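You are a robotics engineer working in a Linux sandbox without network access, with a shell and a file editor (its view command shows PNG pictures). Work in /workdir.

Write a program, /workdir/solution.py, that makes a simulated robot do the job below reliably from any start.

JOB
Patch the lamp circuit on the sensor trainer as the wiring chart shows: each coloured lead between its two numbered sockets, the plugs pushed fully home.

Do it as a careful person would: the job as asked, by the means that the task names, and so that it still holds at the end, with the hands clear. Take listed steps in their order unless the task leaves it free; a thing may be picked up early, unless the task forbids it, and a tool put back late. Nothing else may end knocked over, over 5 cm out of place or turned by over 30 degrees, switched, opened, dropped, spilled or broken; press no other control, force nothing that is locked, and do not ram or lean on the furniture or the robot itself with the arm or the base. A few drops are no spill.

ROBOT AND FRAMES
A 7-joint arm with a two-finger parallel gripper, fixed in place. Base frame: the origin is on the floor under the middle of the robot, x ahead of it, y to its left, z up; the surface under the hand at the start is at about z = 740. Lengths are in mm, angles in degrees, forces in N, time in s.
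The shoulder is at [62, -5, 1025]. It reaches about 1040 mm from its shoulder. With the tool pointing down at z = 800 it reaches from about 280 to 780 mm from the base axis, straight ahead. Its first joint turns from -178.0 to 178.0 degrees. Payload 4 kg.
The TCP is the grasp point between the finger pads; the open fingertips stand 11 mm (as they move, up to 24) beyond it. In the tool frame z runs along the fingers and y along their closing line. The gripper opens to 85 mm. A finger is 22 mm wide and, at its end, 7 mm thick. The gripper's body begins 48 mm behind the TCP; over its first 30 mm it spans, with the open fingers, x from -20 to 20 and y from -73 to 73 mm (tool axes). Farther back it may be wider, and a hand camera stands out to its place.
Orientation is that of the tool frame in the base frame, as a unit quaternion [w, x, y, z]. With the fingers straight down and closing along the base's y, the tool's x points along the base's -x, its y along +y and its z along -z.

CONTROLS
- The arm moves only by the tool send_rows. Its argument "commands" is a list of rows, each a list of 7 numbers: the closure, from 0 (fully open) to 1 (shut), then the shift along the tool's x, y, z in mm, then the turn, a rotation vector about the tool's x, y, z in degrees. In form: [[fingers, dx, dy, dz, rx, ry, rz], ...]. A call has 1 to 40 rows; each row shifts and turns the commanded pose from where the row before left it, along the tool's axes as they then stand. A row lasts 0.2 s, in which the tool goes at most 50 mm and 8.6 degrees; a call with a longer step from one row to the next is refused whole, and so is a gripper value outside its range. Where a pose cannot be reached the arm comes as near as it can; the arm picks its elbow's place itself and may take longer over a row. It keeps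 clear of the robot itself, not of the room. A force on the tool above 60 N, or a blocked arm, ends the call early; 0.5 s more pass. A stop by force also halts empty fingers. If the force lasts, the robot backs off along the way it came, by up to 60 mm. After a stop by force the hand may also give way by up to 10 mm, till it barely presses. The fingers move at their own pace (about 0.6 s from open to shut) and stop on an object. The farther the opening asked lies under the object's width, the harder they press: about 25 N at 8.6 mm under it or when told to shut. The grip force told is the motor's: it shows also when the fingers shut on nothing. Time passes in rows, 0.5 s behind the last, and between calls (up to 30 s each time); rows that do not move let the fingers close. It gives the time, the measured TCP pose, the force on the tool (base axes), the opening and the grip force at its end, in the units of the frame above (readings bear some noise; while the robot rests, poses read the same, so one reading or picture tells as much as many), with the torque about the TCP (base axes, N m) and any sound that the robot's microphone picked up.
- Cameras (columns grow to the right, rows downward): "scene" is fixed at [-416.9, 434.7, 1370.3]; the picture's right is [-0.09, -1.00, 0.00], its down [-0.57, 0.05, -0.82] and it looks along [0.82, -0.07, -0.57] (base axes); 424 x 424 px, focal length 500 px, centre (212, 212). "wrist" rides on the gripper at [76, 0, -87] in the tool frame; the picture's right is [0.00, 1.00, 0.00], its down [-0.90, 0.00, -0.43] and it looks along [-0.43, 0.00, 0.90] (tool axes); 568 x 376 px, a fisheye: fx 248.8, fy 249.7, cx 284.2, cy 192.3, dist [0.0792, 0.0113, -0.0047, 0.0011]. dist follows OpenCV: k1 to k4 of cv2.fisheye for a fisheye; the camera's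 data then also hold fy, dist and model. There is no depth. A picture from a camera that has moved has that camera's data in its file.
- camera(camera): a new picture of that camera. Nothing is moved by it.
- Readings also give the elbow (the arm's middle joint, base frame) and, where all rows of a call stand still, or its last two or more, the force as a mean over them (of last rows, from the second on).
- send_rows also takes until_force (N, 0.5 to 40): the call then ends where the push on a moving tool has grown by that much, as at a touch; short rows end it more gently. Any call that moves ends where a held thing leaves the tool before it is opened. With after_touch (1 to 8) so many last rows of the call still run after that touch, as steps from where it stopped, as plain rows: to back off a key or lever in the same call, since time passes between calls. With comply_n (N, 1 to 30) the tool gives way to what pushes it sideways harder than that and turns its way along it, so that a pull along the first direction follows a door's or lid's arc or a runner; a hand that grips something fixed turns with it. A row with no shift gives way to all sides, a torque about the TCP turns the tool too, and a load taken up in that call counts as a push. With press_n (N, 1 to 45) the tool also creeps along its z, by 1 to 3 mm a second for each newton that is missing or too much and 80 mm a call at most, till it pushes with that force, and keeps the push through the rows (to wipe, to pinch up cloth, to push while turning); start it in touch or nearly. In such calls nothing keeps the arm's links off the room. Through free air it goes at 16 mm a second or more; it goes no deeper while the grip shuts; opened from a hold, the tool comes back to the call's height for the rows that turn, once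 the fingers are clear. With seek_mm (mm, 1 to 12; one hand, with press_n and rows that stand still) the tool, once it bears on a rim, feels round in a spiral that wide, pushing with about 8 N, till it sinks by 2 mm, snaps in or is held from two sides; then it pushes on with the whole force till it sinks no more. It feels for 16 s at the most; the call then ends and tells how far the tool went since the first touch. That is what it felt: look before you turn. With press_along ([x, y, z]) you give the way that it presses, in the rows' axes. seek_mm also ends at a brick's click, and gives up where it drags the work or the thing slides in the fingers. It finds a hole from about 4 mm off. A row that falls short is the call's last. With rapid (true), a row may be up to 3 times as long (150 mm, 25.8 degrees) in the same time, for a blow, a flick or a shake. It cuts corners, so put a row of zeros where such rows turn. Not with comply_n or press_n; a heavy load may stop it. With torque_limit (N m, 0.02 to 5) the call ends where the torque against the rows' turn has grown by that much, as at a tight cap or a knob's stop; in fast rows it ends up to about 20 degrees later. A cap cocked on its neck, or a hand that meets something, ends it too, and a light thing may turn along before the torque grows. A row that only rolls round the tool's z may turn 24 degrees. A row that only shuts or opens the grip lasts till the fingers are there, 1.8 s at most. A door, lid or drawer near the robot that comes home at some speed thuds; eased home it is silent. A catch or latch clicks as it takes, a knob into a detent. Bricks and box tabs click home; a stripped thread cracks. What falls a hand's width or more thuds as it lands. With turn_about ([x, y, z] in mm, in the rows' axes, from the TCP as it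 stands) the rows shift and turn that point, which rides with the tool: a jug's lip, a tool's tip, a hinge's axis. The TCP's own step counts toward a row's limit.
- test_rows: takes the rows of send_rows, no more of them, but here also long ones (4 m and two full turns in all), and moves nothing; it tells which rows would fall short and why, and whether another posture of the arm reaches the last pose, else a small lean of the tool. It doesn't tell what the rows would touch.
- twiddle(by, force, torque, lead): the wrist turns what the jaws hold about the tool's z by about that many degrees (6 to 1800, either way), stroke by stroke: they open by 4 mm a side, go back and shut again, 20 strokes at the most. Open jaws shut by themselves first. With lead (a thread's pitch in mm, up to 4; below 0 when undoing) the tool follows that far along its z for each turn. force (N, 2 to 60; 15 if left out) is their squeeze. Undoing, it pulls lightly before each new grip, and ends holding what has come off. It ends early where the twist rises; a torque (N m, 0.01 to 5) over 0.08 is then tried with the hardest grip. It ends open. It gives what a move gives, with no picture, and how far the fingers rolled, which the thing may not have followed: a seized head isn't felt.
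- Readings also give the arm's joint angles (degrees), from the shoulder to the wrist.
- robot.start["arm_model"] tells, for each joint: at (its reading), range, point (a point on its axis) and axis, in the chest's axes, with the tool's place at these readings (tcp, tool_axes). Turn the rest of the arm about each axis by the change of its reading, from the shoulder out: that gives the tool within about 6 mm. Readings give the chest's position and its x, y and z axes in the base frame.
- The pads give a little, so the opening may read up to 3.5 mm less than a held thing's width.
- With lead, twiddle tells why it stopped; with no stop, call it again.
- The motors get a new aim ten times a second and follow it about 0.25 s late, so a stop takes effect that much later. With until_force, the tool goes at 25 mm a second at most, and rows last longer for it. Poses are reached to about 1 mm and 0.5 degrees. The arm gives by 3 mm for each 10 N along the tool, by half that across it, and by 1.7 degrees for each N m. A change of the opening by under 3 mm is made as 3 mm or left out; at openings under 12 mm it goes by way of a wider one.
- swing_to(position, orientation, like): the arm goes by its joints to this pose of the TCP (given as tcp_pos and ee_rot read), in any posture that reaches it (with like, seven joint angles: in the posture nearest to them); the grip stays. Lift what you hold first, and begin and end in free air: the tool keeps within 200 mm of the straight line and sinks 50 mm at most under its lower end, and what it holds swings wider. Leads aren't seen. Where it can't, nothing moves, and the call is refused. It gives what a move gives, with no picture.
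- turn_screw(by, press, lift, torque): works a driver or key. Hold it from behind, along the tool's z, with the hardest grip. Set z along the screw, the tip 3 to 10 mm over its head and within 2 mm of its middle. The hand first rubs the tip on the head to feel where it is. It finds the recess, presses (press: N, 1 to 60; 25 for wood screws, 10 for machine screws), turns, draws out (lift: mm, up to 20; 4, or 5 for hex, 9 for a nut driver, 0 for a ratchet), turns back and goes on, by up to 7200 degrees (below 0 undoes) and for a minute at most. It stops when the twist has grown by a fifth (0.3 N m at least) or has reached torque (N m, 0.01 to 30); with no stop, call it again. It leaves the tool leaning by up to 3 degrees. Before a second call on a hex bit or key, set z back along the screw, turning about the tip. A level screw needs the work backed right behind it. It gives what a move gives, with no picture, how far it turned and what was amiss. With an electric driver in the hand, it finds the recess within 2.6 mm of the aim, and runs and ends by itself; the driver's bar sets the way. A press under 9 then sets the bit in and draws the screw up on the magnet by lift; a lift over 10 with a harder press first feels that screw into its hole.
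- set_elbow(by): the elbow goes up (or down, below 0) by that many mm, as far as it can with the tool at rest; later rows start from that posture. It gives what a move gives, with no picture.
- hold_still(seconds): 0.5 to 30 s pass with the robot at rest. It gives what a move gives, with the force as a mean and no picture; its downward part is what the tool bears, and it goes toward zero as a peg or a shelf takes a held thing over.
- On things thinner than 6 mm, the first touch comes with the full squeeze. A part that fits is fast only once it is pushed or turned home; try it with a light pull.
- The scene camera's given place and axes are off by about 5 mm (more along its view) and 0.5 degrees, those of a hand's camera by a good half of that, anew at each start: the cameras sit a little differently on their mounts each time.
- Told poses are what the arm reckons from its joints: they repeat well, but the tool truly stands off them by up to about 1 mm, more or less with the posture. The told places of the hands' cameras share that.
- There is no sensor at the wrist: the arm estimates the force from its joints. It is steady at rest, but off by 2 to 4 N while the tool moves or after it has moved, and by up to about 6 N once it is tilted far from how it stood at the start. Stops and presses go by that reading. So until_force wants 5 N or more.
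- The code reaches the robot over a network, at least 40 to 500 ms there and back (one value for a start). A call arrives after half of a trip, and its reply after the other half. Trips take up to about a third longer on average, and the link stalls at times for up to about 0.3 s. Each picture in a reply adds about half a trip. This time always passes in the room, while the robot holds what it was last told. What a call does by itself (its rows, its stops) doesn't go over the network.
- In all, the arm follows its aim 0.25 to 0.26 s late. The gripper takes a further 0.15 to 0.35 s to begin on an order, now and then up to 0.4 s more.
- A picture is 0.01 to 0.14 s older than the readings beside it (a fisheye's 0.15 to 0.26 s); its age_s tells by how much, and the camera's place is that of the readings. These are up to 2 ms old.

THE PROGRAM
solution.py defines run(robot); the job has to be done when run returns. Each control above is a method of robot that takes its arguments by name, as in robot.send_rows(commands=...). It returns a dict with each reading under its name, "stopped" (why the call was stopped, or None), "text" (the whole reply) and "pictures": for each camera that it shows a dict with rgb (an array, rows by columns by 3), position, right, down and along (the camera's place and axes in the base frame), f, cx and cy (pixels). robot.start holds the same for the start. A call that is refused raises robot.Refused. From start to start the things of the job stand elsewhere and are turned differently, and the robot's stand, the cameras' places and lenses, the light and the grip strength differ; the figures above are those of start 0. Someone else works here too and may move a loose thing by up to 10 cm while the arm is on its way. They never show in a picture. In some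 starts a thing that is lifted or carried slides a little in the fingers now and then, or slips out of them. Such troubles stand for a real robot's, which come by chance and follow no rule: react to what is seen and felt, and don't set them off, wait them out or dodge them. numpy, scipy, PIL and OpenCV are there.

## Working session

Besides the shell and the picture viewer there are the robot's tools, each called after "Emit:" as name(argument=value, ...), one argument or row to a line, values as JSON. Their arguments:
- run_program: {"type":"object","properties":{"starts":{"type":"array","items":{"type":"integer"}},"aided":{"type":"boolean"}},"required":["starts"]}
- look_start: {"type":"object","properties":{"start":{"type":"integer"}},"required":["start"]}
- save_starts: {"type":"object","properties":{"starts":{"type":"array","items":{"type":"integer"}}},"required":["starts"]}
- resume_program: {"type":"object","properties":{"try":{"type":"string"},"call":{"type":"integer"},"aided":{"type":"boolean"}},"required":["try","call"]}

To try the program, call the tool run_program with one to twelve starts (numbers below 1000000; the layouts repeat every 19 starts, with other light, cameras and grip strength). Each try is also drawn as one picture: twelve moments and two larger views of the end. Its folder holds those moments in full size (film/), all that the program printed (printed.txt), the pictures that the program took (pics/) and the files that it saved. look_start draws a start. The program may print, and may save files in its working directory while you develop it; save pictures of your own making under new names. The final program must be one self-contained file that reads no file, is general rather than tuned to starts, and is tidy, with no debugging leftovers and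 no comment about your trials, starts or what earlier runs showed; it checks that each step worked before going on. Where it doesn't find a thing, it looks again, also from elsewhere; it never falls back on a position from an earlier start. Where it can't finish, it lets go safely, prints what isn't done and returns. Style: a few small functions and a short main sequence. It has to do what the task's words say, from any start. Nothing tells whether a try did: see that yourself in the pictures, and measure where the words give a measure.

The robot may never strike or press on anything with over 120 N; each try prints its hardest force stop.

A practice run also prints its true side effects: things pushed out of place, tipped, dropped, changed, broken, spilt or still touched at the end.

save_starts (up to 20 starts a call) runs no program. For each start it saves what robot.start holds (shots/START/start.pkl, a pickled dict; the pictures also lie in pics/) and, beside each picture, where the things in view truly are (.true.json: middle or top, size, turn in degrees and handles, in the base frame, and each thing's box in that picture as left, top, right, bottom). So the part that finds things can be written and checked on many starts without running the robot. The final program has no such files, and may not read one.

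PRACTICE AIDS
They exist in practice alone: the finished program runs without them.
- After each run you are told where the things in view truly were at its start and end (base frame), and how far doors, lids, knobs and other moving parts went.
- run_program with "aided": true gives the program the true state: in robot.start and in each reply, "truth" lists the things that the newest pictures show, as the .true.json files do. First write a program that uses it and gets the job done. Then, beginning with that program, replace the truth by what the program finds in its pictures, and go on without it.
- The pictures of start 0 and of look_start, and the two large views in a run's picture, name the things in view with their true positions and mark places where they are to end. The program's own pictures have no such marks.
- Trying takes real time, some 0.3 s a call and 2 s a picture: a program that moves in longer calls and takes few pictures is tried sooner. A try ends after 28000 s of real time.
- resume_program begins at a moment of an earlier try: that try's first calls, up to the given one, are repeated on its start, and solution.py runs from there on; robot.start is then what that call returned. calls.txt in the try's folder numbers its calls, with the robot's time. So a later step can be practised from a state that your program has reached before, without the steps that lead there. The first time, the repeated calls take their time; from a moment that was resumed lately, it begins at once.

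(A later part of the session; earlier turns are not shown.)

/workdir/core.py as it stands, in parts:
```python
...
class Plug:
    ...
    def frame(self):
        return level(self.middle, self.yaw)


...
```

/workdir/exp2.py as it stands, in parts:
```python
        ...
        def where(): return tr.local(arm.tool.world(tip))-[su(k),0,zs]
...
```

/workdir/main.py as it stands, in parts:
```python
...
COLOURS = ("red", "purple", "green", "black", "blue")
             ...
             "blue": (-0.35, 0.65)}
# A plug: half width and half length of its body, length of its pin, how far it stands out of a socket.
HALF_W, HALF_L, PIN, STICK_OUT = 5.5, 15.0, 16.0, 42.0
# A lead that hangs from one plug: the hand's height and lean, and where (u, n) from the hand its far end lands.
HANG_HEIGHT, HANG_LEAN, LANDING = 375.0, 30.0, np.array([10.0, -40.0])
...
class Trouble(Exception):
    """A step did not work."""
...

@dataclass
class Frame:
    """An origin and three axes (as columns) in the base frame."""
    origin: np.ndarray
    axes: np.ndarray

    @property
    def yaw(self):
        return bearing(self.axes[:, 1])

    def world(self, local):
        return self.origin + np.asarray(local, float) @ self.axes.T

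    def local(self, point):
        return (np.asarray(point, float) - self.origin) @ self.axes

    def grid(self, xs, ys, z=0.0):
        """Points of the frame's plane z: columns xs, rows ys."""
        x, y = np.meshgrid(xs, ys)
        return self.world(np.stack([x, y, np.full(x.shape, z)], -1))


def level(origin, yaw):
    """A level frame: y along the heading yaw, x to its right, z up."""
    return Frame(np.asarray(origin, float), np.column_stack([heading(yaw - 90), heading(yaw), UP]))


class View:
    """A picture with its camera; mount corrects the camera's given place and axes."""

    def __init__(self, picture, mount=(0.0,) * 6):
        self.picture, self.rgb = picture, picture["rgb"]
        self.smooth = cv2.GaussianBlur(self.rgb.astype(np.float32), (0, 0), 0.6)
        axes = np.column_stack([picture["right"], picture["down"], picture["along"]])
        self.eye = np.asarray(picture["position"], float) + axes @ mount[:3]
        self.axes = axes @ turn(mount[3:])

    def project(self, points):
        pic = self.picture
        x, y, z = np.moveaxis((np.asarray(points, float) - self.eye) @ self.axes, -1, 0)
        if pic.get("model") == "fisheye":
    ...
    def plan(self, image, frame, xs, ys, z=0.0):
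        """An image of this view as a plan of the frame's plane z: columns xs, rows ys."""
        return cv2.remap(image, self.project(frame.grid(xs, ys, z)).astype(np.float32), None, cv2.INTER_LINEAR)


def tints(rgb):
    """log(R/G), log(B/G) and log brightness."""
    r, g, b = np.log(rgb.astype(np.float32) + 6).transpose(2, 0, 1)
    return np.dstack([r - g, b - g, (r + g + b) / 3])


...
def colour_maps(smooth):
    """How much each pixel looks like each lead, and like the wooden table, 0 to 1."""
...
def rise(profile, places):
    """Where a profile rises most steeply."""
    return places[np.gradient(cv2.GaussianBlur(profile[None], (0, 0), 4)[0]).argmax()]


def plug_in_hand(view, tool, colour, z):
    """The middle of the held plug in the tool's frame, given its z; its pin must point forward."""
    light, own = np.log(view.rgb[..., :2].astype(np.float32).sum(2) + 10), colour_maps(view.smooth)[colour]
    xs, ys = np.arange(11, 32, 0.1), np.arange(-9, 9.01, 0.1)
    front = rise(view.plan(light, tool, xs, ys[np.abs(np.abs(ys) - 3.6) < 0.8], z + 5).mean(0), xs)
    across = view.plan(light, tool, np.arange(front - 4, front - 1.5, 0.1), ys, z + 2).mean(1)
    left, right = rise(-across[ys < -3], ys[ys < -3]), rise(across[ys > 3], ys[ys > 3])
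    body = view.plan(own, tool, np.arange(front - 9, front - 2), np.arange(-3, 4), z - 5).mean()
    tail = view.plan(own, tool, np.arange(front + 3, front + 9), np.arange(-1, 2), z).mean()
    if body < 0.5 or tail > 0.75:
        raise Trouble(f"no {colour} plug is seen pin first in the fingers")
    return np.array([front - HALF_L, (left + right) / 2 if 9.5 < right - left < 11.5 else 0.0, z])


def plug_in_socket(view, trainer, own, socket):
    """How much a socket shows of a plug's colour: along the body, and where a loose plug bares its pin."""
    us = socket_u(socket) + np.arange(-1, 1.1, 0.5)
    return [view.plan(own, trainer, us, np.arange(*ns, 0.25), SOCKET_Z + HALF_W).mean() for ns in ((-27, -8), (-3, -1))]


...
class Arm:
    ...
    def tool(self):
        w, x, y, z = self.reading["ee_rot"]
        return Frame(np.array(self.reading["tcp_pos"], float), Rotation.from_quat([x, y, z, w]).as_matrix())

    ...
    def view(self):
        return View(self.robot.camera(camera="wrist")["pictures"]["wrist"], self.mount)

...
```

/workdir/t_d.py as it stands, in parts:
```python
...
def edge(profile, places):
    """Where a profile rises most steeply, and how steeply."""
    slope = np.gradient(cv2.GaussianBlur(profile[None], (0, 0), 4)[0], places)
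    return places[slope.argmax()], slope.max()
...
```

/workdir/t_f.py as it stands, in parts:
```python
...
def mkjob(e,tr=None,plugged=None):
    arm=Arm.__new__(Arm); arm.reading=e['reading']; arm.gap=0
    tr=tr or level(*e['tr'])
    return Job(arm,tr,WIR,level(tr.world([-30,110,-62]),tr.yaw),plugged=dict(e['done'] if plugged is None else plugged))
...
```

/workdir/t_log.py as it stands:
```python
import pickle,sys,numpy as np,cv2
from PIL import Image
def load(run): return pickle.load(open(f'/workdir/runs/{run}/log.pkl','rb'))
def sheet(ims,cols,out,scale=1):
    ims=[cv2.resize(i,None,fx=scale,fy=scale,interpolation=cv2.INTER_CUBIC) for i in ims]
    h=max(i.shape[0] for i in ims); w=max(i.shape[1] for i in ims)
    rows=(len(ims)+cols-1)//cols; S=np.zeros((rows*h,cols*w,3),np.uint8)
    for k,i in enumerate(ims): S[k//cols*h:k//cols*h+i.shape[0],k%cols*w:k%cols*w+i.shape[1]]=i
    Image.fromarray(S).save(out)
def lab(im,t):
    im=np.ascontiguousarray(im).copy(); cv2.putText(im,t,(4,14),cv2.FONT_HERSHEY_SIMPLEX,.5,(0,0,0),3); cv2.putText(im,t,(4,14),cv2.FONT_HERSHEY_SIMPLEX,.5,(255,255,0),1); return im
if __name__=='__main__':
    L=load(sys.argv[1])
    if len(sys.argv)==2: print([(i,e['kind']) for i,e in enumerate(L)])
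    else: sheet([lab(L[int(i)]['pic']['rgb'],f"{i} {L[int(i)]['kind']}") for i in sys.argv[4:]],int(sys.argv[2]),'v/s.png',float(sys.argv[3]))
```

View /workdir/v/s.png

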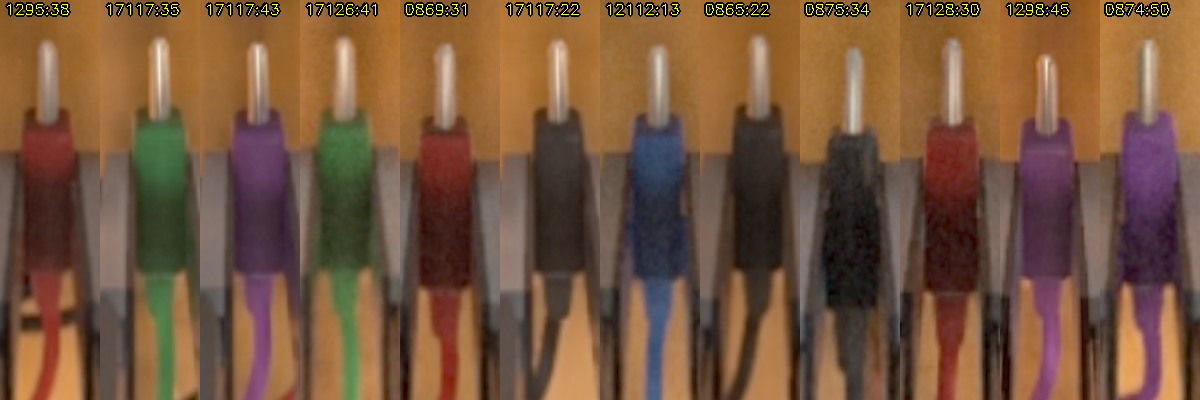

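```bash
cd /workdir; python3 - <<'X'
s=open('main.py').read()
def rep(a,b):
    global s
    assert s.count(a)==1,(s.count(a),a)
    s=s.replace(a,b)
a=s.index('def plug_in_hand('); b=s.index('def plug_in_socket(')
s=s[:a]+'''@dataclass
class Hold:
    """How a plug sits in the hand: its pin's tip in the tool's frame, and the angle by which it points down."""
    tip: np.ndarray
    pitch: float = 0.0


def flat_hold(x, z):
    """The hold on a plug that lies flat with its middle at (x, z) in the tool's frame."""
    return Hold(np.array([x + HALF_L + PIN, 0.0, z]))


def tilted_hold(eye, tip, tail):
    """The hold that shows a plug's tip and the top of its tail where a flat plug would have them.
    A cable may tilt a plug as it lies: on its front edge or its pin, or back on its tail."""
    pitches = np.arange(-7.0, 28.0, 0.5)
    cos, sin = np.cos(np.radians(pitches)), np.sin(np.radians(pitches))
    drops = np.minimum(np.where(sin > 0, PIN, 2 * PIN) * sin, HALF_W - PIN_RADIUS)
    tips = eye + np.outer(1 + drops / (tip[2] - eye[2]), tip - eye)
    xs = tips[:, 0] - SEEN_LENGTH * cos + HALF_W * sin
    zs = tips[:, 2] - SEEN_LENGTH * sin - HALF_W * cos
    best = np.abs(eye[0] + (xs - eye[0]) * (tail[2] - eye[2]) / (zs - eye[2]) - tail[0]).argmin()
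    return Hold(tips[best], pitches[best]) if abs(pitches[best]) > 2.5 else Hold(tip)


def plug_in_hand(view, tool, colour, expected):
    """How the held plug is seen to sit in the hand; its pin must point forward."""
    light, own = np.log(view.rgb[..., :2].astype(np.float32).sum(2) + 10), colour_maps(view.smooth)[colour]
    warmth = tints(view.rgb) @ np.float32([1, -1, 0])
    x, _, z = expected.tip
    xs, ys = np.arange(x - 9, x + 9, 0.1), np.arange(-9, 9.01, 0.1)
    tip = rise(view.plan(warmth, tool, xs, ys[np.abs(ys) < 1.5], z).mean(0), xs)
    front = tip - PIN
    across = view.plan(light, tool, np.arange(front - 5.3, front - 2.8, 0.1), ys, z + 2).mean(1)
    left, right = rise(-across[ys < -3], ys[ys < -3]), rise(across[ys > 3], ys[ys > 3])
    y = (left + right) / 2 if 9.5 < right - left < 11.5 else 0.0
    xs = np.arange(tip - 40, tip - 56, -0.1)
    along = view.plan(light, tool, xs, y + ys[np.abs(np.abs(ys) - 4) < 0.45], z - HALF_W).mean(0)
    tail = rise(np.maximum.accumulate(along), xs)
    body = view.plan(own, tool, np.arange(front - 10, front - 3), np.arange(-3, 4), z - HALF_W).mean()
    pin = view.plan(own, tool, np.arange(front + 2, front + 8), np.arange(-1, 2), z).mean()
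    if body < 0.5 or pin > 0.75:
        raise Trouble(f"no {colour} plug is seen pin first in the fingers")
    return tilted_hold(tool.local(view.eye), np.array([tip, y, z]), np.array([tail, y, z - HALF_W]))


'''+s[b:]
rep('''# A plug: half width and half length of its body, length of its pin, how far it stands out of a socket.
HALF_W, HALF_L, PIN, STICK_OUT = 5.5, 15.0, 16.0, 42.0
''','''# A plug: half width and half length of its body, length and radius of its pin.
HALF_W, HALF_L, PIN, PIN_RADIUS = 5.5, 15.0, 16.0, 2.0
# How far it stands out of a socket, and its length from the tip to the body's rounded tail edge.
STICK_OUT, SEEN_LENGTH = 42.0, 45.1
''')
open('main.py','w').write(s)
X
cat > t_pitch3.py <<'X'
from t_f import *
C=pickle.load(open('cases.pkl','rb'))
raw=[]
th=M.tilted_hold
def spy(eye,tip,tail): raw.append(tip[0]-tail[0]); return th(eye,tip,tail)
M.tilted_hold=spy
out=[]
for c in C:
    e=c['e']; v=View(e['pic'],e['mount']); tool=mkjob(e).arm.tool; x,y,z=c['hold']
    try: h=plug_in_hand(v,tool,c['colour'],flat_hold(c['exp'][0],z))
    except Trouble as t: print(c['run'],c['i'],t); out.append([np.nan]*8); continue
    f=np.array(c['feel']); dz=f[-1][2]-f[0][2] if c['res'] in('ok','jam') else np.nan
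    out.append((raw[-1],h.pitch,h.tip[0]-31-c['exp'][0],h.tip[0]-31-x,h.tip[1]-y,h.tip[2]-z,dz,-c['push'][0][4] if c['push'] else np.nan))
O=np.array(out); res=np.array([c['res'] for c in C]); np.set_printoptions(precision=1,suppress=True,linewidth=150)
print('len pitch dx_exp dx_old dy drop dz F'); print(np.percentile(O[res=='ok'],[0,1,10,50,90,99,100],axis=0).T)
for c,o in sorted(zip(C,O),key=lambda p:p[1][1]):
    if c['res']!='ok' or abs(o[1])>3: print(c['run'][1:3]+c['run'][9:],c['i'],c['colour'][:3],c['res'],o)
for col in COLOURS: print(col,np.median(O[[c['colour']==col for c in C],0]).round(2),end=' ')
print(); print((O[res=='ok',1]!=0).sum())
R=sorted({c['run'] for c in C}); print(np.sort([np.median(O[[c['run']==r for c in C],0]) for r in R]))
X
python3 t_pitch3.py
```

```text
len pitch dx_exp dx_old dy drop dz F
[[42.6 42.9 44.  44.4 44.9 45.4 49.1]
 [-7.  -6.  -3.5  0.   0.   0.  10. ]
 [-1.9 -1.6 -0.8  0.2  1.3  2.3  3.8]
 [-0.1  0.8  1.   1.4  2.   4.2  4.8]
 [-0.2 -0.1 -0.1  0.   0.1  0.1  1.9]
 [-3.9 -3.3 -2.   0.   0.   0.   2.8]
 [-1.9 -1.2 -0.6  0.1  0.8  1.4  1.8]
 [ 6.3  9.  10.5 12.6 15.7 19.9 23.5]]
0978 45 pur jam [42.  -7.   0.5  1.7  0.  -3.9 -1.9 23.4]
1298 45 pur jam [42.5 -7.  -0.4  1.8  0.1 -3.9 -1.7 27.2]
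17126 64 pur jam [42.2 -7.   1.9  1.9  0.  -3.9 -0.3 17.3]
17132 44 pur ok [42.6 -7.  -0.7  1.6  0.  -3.9 -0.6 12.8]
1295 29 bla ok [42.7 -6.5  1.8  2.1  0.  -3.6 -0.8 20. ]
17115 46 pur ok [42.9 -6.5  0.4  1.9  0.1 -3.6 -0.9 18.5]
17121 26 red jam [42.8 -6.5 -0.5  1.7  0.  -3.6 -3.1 21.8]
0857 8 blu jam [43.  -6.   0.6  1.6 -0.  -3.3 -1.  16.2]
0862 46 pur ok [42.8 -6.   1.2  1.5  0.  -3.3  0.1 17.6]
0978 35 gre ok [43.  -6.   1.3  2.   0.1 -3.3 -0.9 19.8]
0988 46 pur ok [43.  -6.  -0.4  2.   0.1 -3.3 -1.6 21.7]
0990 9 blu ok [42.9 -6.   0.3  1.8 -0.1 -3.3  0.  17.7]
17121 40 gre ok [42.9 -6.  -1.5  1.9  0.  -3.3 -1.7 19.4]
17123 48 pur jam [43.  -6.   0.3  1.5 -0.  -3.3 -1.2 20.3]
0983 25 red ok [43.3 -5.5  0.4  1.4  0.2 -3.1 -0.8 19.6]
0990 59 pur ok [43.2 -5.5  1.5  1.9 -0.1 -3.1 -1.1 11.2]
12103 24 bla ok [43.3 -5.5  0.1  2.3 -0.1 -3.1 -0.1 10.3]
12103 33 red ok [43.2 -5.5  0.6  2.2 -0.1 -3.1 -1.5 19.4]
12103 47 pur ok [43.2 -5.5  1.1  2.2 -0.1 -3.1 -0.3 12.8]
17115 17 bla ok [43.2 -5.5  0.6  2.  -0.  -3.1 -0.4 18.6]
17117 18 bla ok [43.1 -5.5  1.5  2.1 -0.1 -3.1 -0.3 11.9]
0978 18 bla ok [43.4 -5.   1.2  2.2 -0.  -2.8 -0.5 12.6]
0983 45 pur ok [43.6 -5.  -0.7  1.4  0.1 -2.8  0.3 11.7]
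12109 61 pur jam [43.5 -5.   1.   1.8  0.1 -2.8 -1.8 28.4]
1295 57 pur ok [43.3 -5.   0.   2.1  0.1 -2.8 -0.4 14.5]
17115 8 blu ok [43.4 -5.   0.5  1.5  0.1 -2.8 -0.4 10.4]
17115 21 bla jam [43.5 -5.   1.7  1.7  0.1 -2.8 -1.3 22.9]
0857 15 blu ok [43.6 -4.5  1.7  1.7  0.  -2.5  0.   8.8]
0976 8 blu ok [43.5 -4.5  0.6  1.6  0.  -2.5 -0.8 10.4]
0976 42 pur ok [43.5 -4.5  0.5  1.4  0.  -2.5 -0.7 12.4]
1298 28 red ok [43.6 -4.5  0.2  1.4  0.1 -2.5 -0.5 15.1]
17117 43 pur ok [43.4 -4.5  0.7  4.3 -0.2 -2.5  0.  17.4]
17126 36 red ok [43.7 -4.5  2.1  2.   0.1 -2.5  0.5 13.8]
0857 23 bla ok [43.8 -4.   2.2  1.7 -0.  -2.2 -0.9  6.3]
0988 21 bla ok [43.8 -4.  -0.4  2.1  0.  -2.2 -0.5 14. ]
0990 20 bla ok [43.7 -4.   1.7  2.1 -0.  -2.2  0.6 15.1]
12112 47 pur ok [43.7 -4.  -0.3  1.9  0.  -2.2  0.1 12.1]
17118 41 gre ok [43.8 -4.   0.4  1.7  0.  -2.2  0.5 10.9]
0858 28 red ok [44.  -3.5 -0.1  2.   0.  -2.   0.6 10.6]
0865 50 pur ok [43.9 -3.5  0.3  2.   0.1 -2.   0.6 11.9]
0870 8 blu ok [43.9 -3.5  1.3  2.  -0.  -2.   0.6 10.3]
0874 36 gre ok [43.9 -3.5  1.8  1.6  0.  -2.  -0.4  7.8]
0978 9 blu ok [43.8 -3.5  0.7  2.   0.  -2.   0.2 11.2]
0978 39 gre ok [44.  -3.5  2.   1.6 -0.  -2.  -0.6 11.4]
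0988 12 blu ok [44.  -3.5 -0.4  1.6 -0.  -2.   0.9 12.9]
0991 16 blu ok [43.9 -3.5  0.1  1.7 -0.  -2.  -0.3 10. ]
0991 47 pur ok [43.9 -3.5  0.4  1.7 -0.  -2.  -0.2 12. ]
12106 37 gre ok [44.  -3.5  1.2  1.7  0.1 -2.  -0.3 12.8]
12107 21 bla ok [43.9 -3.5  0.6  1.8  0.1 -2.   0.1 12.4]
12108 10 blu ok [43.9 -3.5  0.2  2.1  0.1 -2.  -0.3 14.2]
12108 14 blu ok [43.9 -3.5  0.1  2.   0.  -2.  -0.1 13. ]
12112 9 blu ok [44.  -3.5  0.7  1.9  0.1 -2.   1.  12.7]
12113 10 blu ok [44.  -3.5  0.8  1.8  0.  -2.  -0.8 11.2]
12113 14 blu ok [44.  -3.5  1.1  1.8 -0.1 -2.  -0.2 13.5]
12113 49 pur ok [44.  -3.5  0.3  1.5 -0.1 -2.  -0.5 10.6]
1295 47 gre ok [44.  -3.5  1.2  1.9 -0.  -2.   0.6 11.4]
1295 51 gre ok [44.  -3.5  2.8  1.9  0.1 -2.   0.3 13.8]
1298 53 pur ok [44.  -3.5 -0.3  1.3  0.1 -2.   0.1 13.9]
1299 33 gre ok [44.  -3.5  2.3  1.7  0.  -2.   1.1 12.7]
17115 12 blu ok [44.  -3.5  1.1  1.4  0.1 -2.  -0.3 13.5]
17117 30 red ok [43.9 -3.5 -0.4  4.3 -0.2 -2.  -0.6 18.5]
17117 47 pur ok [43.9 -3.5  0.   4.2 -0.1 -2.   0.8 17.3]
17118 8 blu ok [44.  -3.5  0.2  1.7  0.  -2.  -0.5 11.7]
17118 16 bla ok [44.  -3.5  0.5  1.8 -0.  -2.  -0.3  8.9]
17123 14 blu ok [43.9 -3.5  0.3  1.7  0.  -2.  -0.1 10.8]
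17126 32 red ok [44.1 -3.5  3.8  2.   0.  -2.  -0.7 13.6]
17126 41 gre ok [44.  -3.5  1.7  4.8  0.2 -2.   0.1 18.3]
0865 22 bla skip [44.2  0.  -1.1  4.2 -0.   0.   nan  nan]
17120 20 bla jam [45.3  0.  -0.3  1.3 -0.   0.   0.8 19.2]
0874 46 pur miss [46.3  3.   1.   1.4  0.1  0.8  nan  nan]
0979 24 bla miss [46.3  3.   1.1  2.1  0.1  0.8  nan  nan]
0979 32 bla jam [46.5  3.   0.8  2.1 -0.1  0.8  0.3 29.8]
0874 50 pur jam [46.6  3.5 -1.   1.4  0.   1.  -2.  13.9]
0979 28 bla miss [46.7  3.5  0.4  2.1 -0.1  1.   nan  nan]
0976 20 bla jam [47.   4.5  0.8  1.4  0.1  1.3 -2.6 24. ]
12109 30 red miss [47.7  7.5 -0.2  1.9 -0.1  2.1  nan  nan]
0875 22 bla skip [48.9 10.  -1.   4.  -0.   2.8  nan  nan]
1295 38 red ok [49.1 10.  -0.6 -0.1  0.   2.8 -0.5 13.8]
17128 30 red miss [48.7 10.5 -0.5  2.   0.   2.9  nan  nan]
0990 31 red skip [49.3 11.  -1.3  4.  -0.2  3.1  nan  nan]
0875 30 bla skip [49.8 12.5 -1.9  4.1 -0.2  3.5  nan  nan]
0875 26 bla skip [50.  13.  -1.1  3.9 -0.1  3.5  nan  nan]
0875 34 bla miss [49.9 13.  -1.9  2.1  0.1  3.5  nan  nan]
0875 38 bla skip [50.1 13.5 -1.6  4.1 -0.1  3.5  nan  nan]
0875 50 bla skip [50.2 13.5 -1.4  3.9  0.2  3.5  nan  nan]
0875 42 bla skip [50.3 14.  -1.1  3.7 -0.1  3.5  nan  nan]
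0875 46 bla miss [50.7 15.5 -1.1  2.5 -0.   3.5  nan  nan]
red 44.4 purple 44.4 green 44.5 black 44.5 blue 44.3 
123
[44.  44.1 44.1 44.1 44.1 44.2 44.2 44.2 44.2 44.2 44.3 44.3 44.3 44.3 44.3 44.3 44.3 44.3 44.3 44.3 44.4 44.4 44.4 44.4 44.4 44.4 44.4 44.4 44.4
 44.5 44.5 44.5 44.5 44.5 44.5 44.5 44.5 44.6 44.6 44.6 44.6 44.6 44.6 44.6 44.6 44.8 44.9 48.9]
```

```bash
cd /workdir && ls && cmp solution.py main_v7.py && echo same && wc -l main.py main_v7.py && diff main_v7.py main.py
```

```text
__pycache__
cam.py
cases.pkl
core.py
dev.py
exp1.py
exp2.py
fronts.pkl
lay.pkl
lib0.py
main.py
main_v1.py
main_v2.py
main_v3.py
main_v4.py
main_v5.py
main_v6.py
main_v7.py
mk.sh
mont.py
part_chart.py
pics
runs
shots
solution.py
start0
t_a.py
t_b.py
t_c.py
t_col.py
t_d.py
t_e.py
t_f.py
t_find.py
t_find2.py
t_g.py
t_h.py
t_i.py
t_j.py
t_k.py
t_l.py
t_log.py
t_m.py
t_n.py
t_n2.py
t_o.py
t_p.py
t_p2.py
t_p3.py
t_pitch.py
t_pitch2.py
t_pitch3.py
t_plug.py
t_prof.py
t_q.py
t_r.py
t_s.py
t_t.py
t_top.py
t_u.py
t_v.py
t_w.py
t_x.py
t_y.py
t_z.py
tr.py
tr2.sh
v
same
  1216 main.py
  1182 main_v7.py
  2398 total
25,26c25,28
< # A plug: half width and half length of its body, length of its pin, how far it stands out of a socket.
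< HALF_W, HALF_L, PIN, STICK_OUT = 5.5, 15.0, 16.0, 42.0
---
> # A plug: half width and half length of its body, length and radius of its pin.
> HALF_W, HALF_L, PIN, PIN_RADIUS = 5.5, 15.0, 16.0, 2.0
> # How far it stands out of a socket, and its length from the tip to the body's rounded tail edge.
> STICK_OUT, SEEN_LENGTH = 42.0, 45.1
508,509c510,536
< def plug_in_hand(view, tool, colour, z):
<     """The middle of the held plug in the tool's frame, given its z; its pin must point forward."""
---
> @dataclass
> class Hold:
>     """How a plug sits in the hand: its pin's tip in the tool's frame, and the angle by which it points down."""
>     tip: np.ndarray
>     pitch: float = 0.0
> 
> 
> def flat_hold(x, z):
>     """The hold on a plug that lies flat with its middle at (x, z) in the tool's frame."""
>     return Hold(np.array([x + HALF_L + PIN, 0.0, z]))
> 
> 
> def tilted_hold(eye, tip, tail):
>     """The hold that shows a plug's tip and the top of its tail where a flat plug would have them.
>     A cable may tilt a plug as it lies: on its front edge or its pin, or back on its tail."""
>     pitches = np.arange(-7.0, 28.0, 0.5)
>     cos, sin = np.cos(np.radians(pitches)), np.sin(np.radians(pitches))
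>     drops = np.minimum(np.where(sin > 0, PIN, 2 * PIN) * sin, HALF_W - PIN_RADIUS)
>     tips = eye + np.outer(1 + drops / (tip[2] - eye[2]), tip - eye)
>     xs = tips[:, 0] - SEEN_LENGTH * cos + HALF_W * sin
>     zs = tips[:, 2] - SEEN_LENGTH * sin - HALF_W * cos
>     best = np.abs(eye[0] + (xs - eye[0]) * (tail[2] - eye[2]) / (zs - eye[2]) - tail[0]).argmin()
>     return Hold(tips[best], pitches[best]) if abs(pitches[best]) > 2.5 else Hold(tip)
> 
> 
> def plug_in_hand(view, tool, colour, expected):
>     """How the held plug is seen to sit in the hand; its pin must point forward."""
511,513c538,543
<     xs, ys = np.arange(11, 32, 0.1), np.arange(-9, 9.01, 0.1)
<     front = rise(view.plan(light, tool, xs, ys[np.abs(np.abs(ys) - 3.6) < 0.8], z + 5).mean(0), xs)
<     across = view.plan(light, tool, np.arange(front - 4, front - 1.5, 0.1), ys, z + 2).mean(1)
---
>     warmth = tints(view.rgb) @ np.float32([1, -1, 0])
>     x, _, z = expected.tip
>     xs, ys = np.arange(x - 9, x + 9, 0.1), np.arange(-9, 9.01, 0.1)
>     tip = rise(view.plan(warmth, tool, xs, ys[np.abs(ys) < 1.5], z).mean(0), xs)
>     front = tip - PIN
>     across = view.plan(light, tool, np.arange(front - 5.3, front - 2.8, 0.1), ys, z + 2).mean(1)
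515,517c545,551
<     body = view.plan(own, tool, np.arange(front - 9, front - 2), np.arange(-3, 4), z - 5).mean()
<     tail = view.plan(own, tool, np.arange(front + 3, front + 9), np.arange(-1, 2), z).mean()
<     if body < 0.5 or tail > 0.75:
---
>     y = (left + right) / 2 if 9.5 < right - left < 11.5 else 0.0
>     xs = np.arange(tip - 40, tip - 56, -0.1)
>     along = view.plan(light, tool, xs, y + ys[np.abs(np.abs(ys) - 4) < 0.45], z - HALF_W).mean(0)
>     tail = rise(np.maximum.accumulate(along), xs)
>     body = view.plan(own, tool, np.arange(front - 10, front - 3), np.arange(-3, 4), z - HALF_W).mean()
>     pin = view.plan(own, tool, np.arange(front + 2, front + 8), np.arange(-1, 2), z).mean()
>     if body < 0.5 or pin > 0.75:
519c553
<     return np.array([front - HALF_L, (left + right) / 2 if 9.5 < right - left < 11.5 else 0.0, z])
---
>     return tilted_hold(tool.local(view.eye), np.array([tip, y, z]), np.array([tail, y, z - HALF_W]))
```

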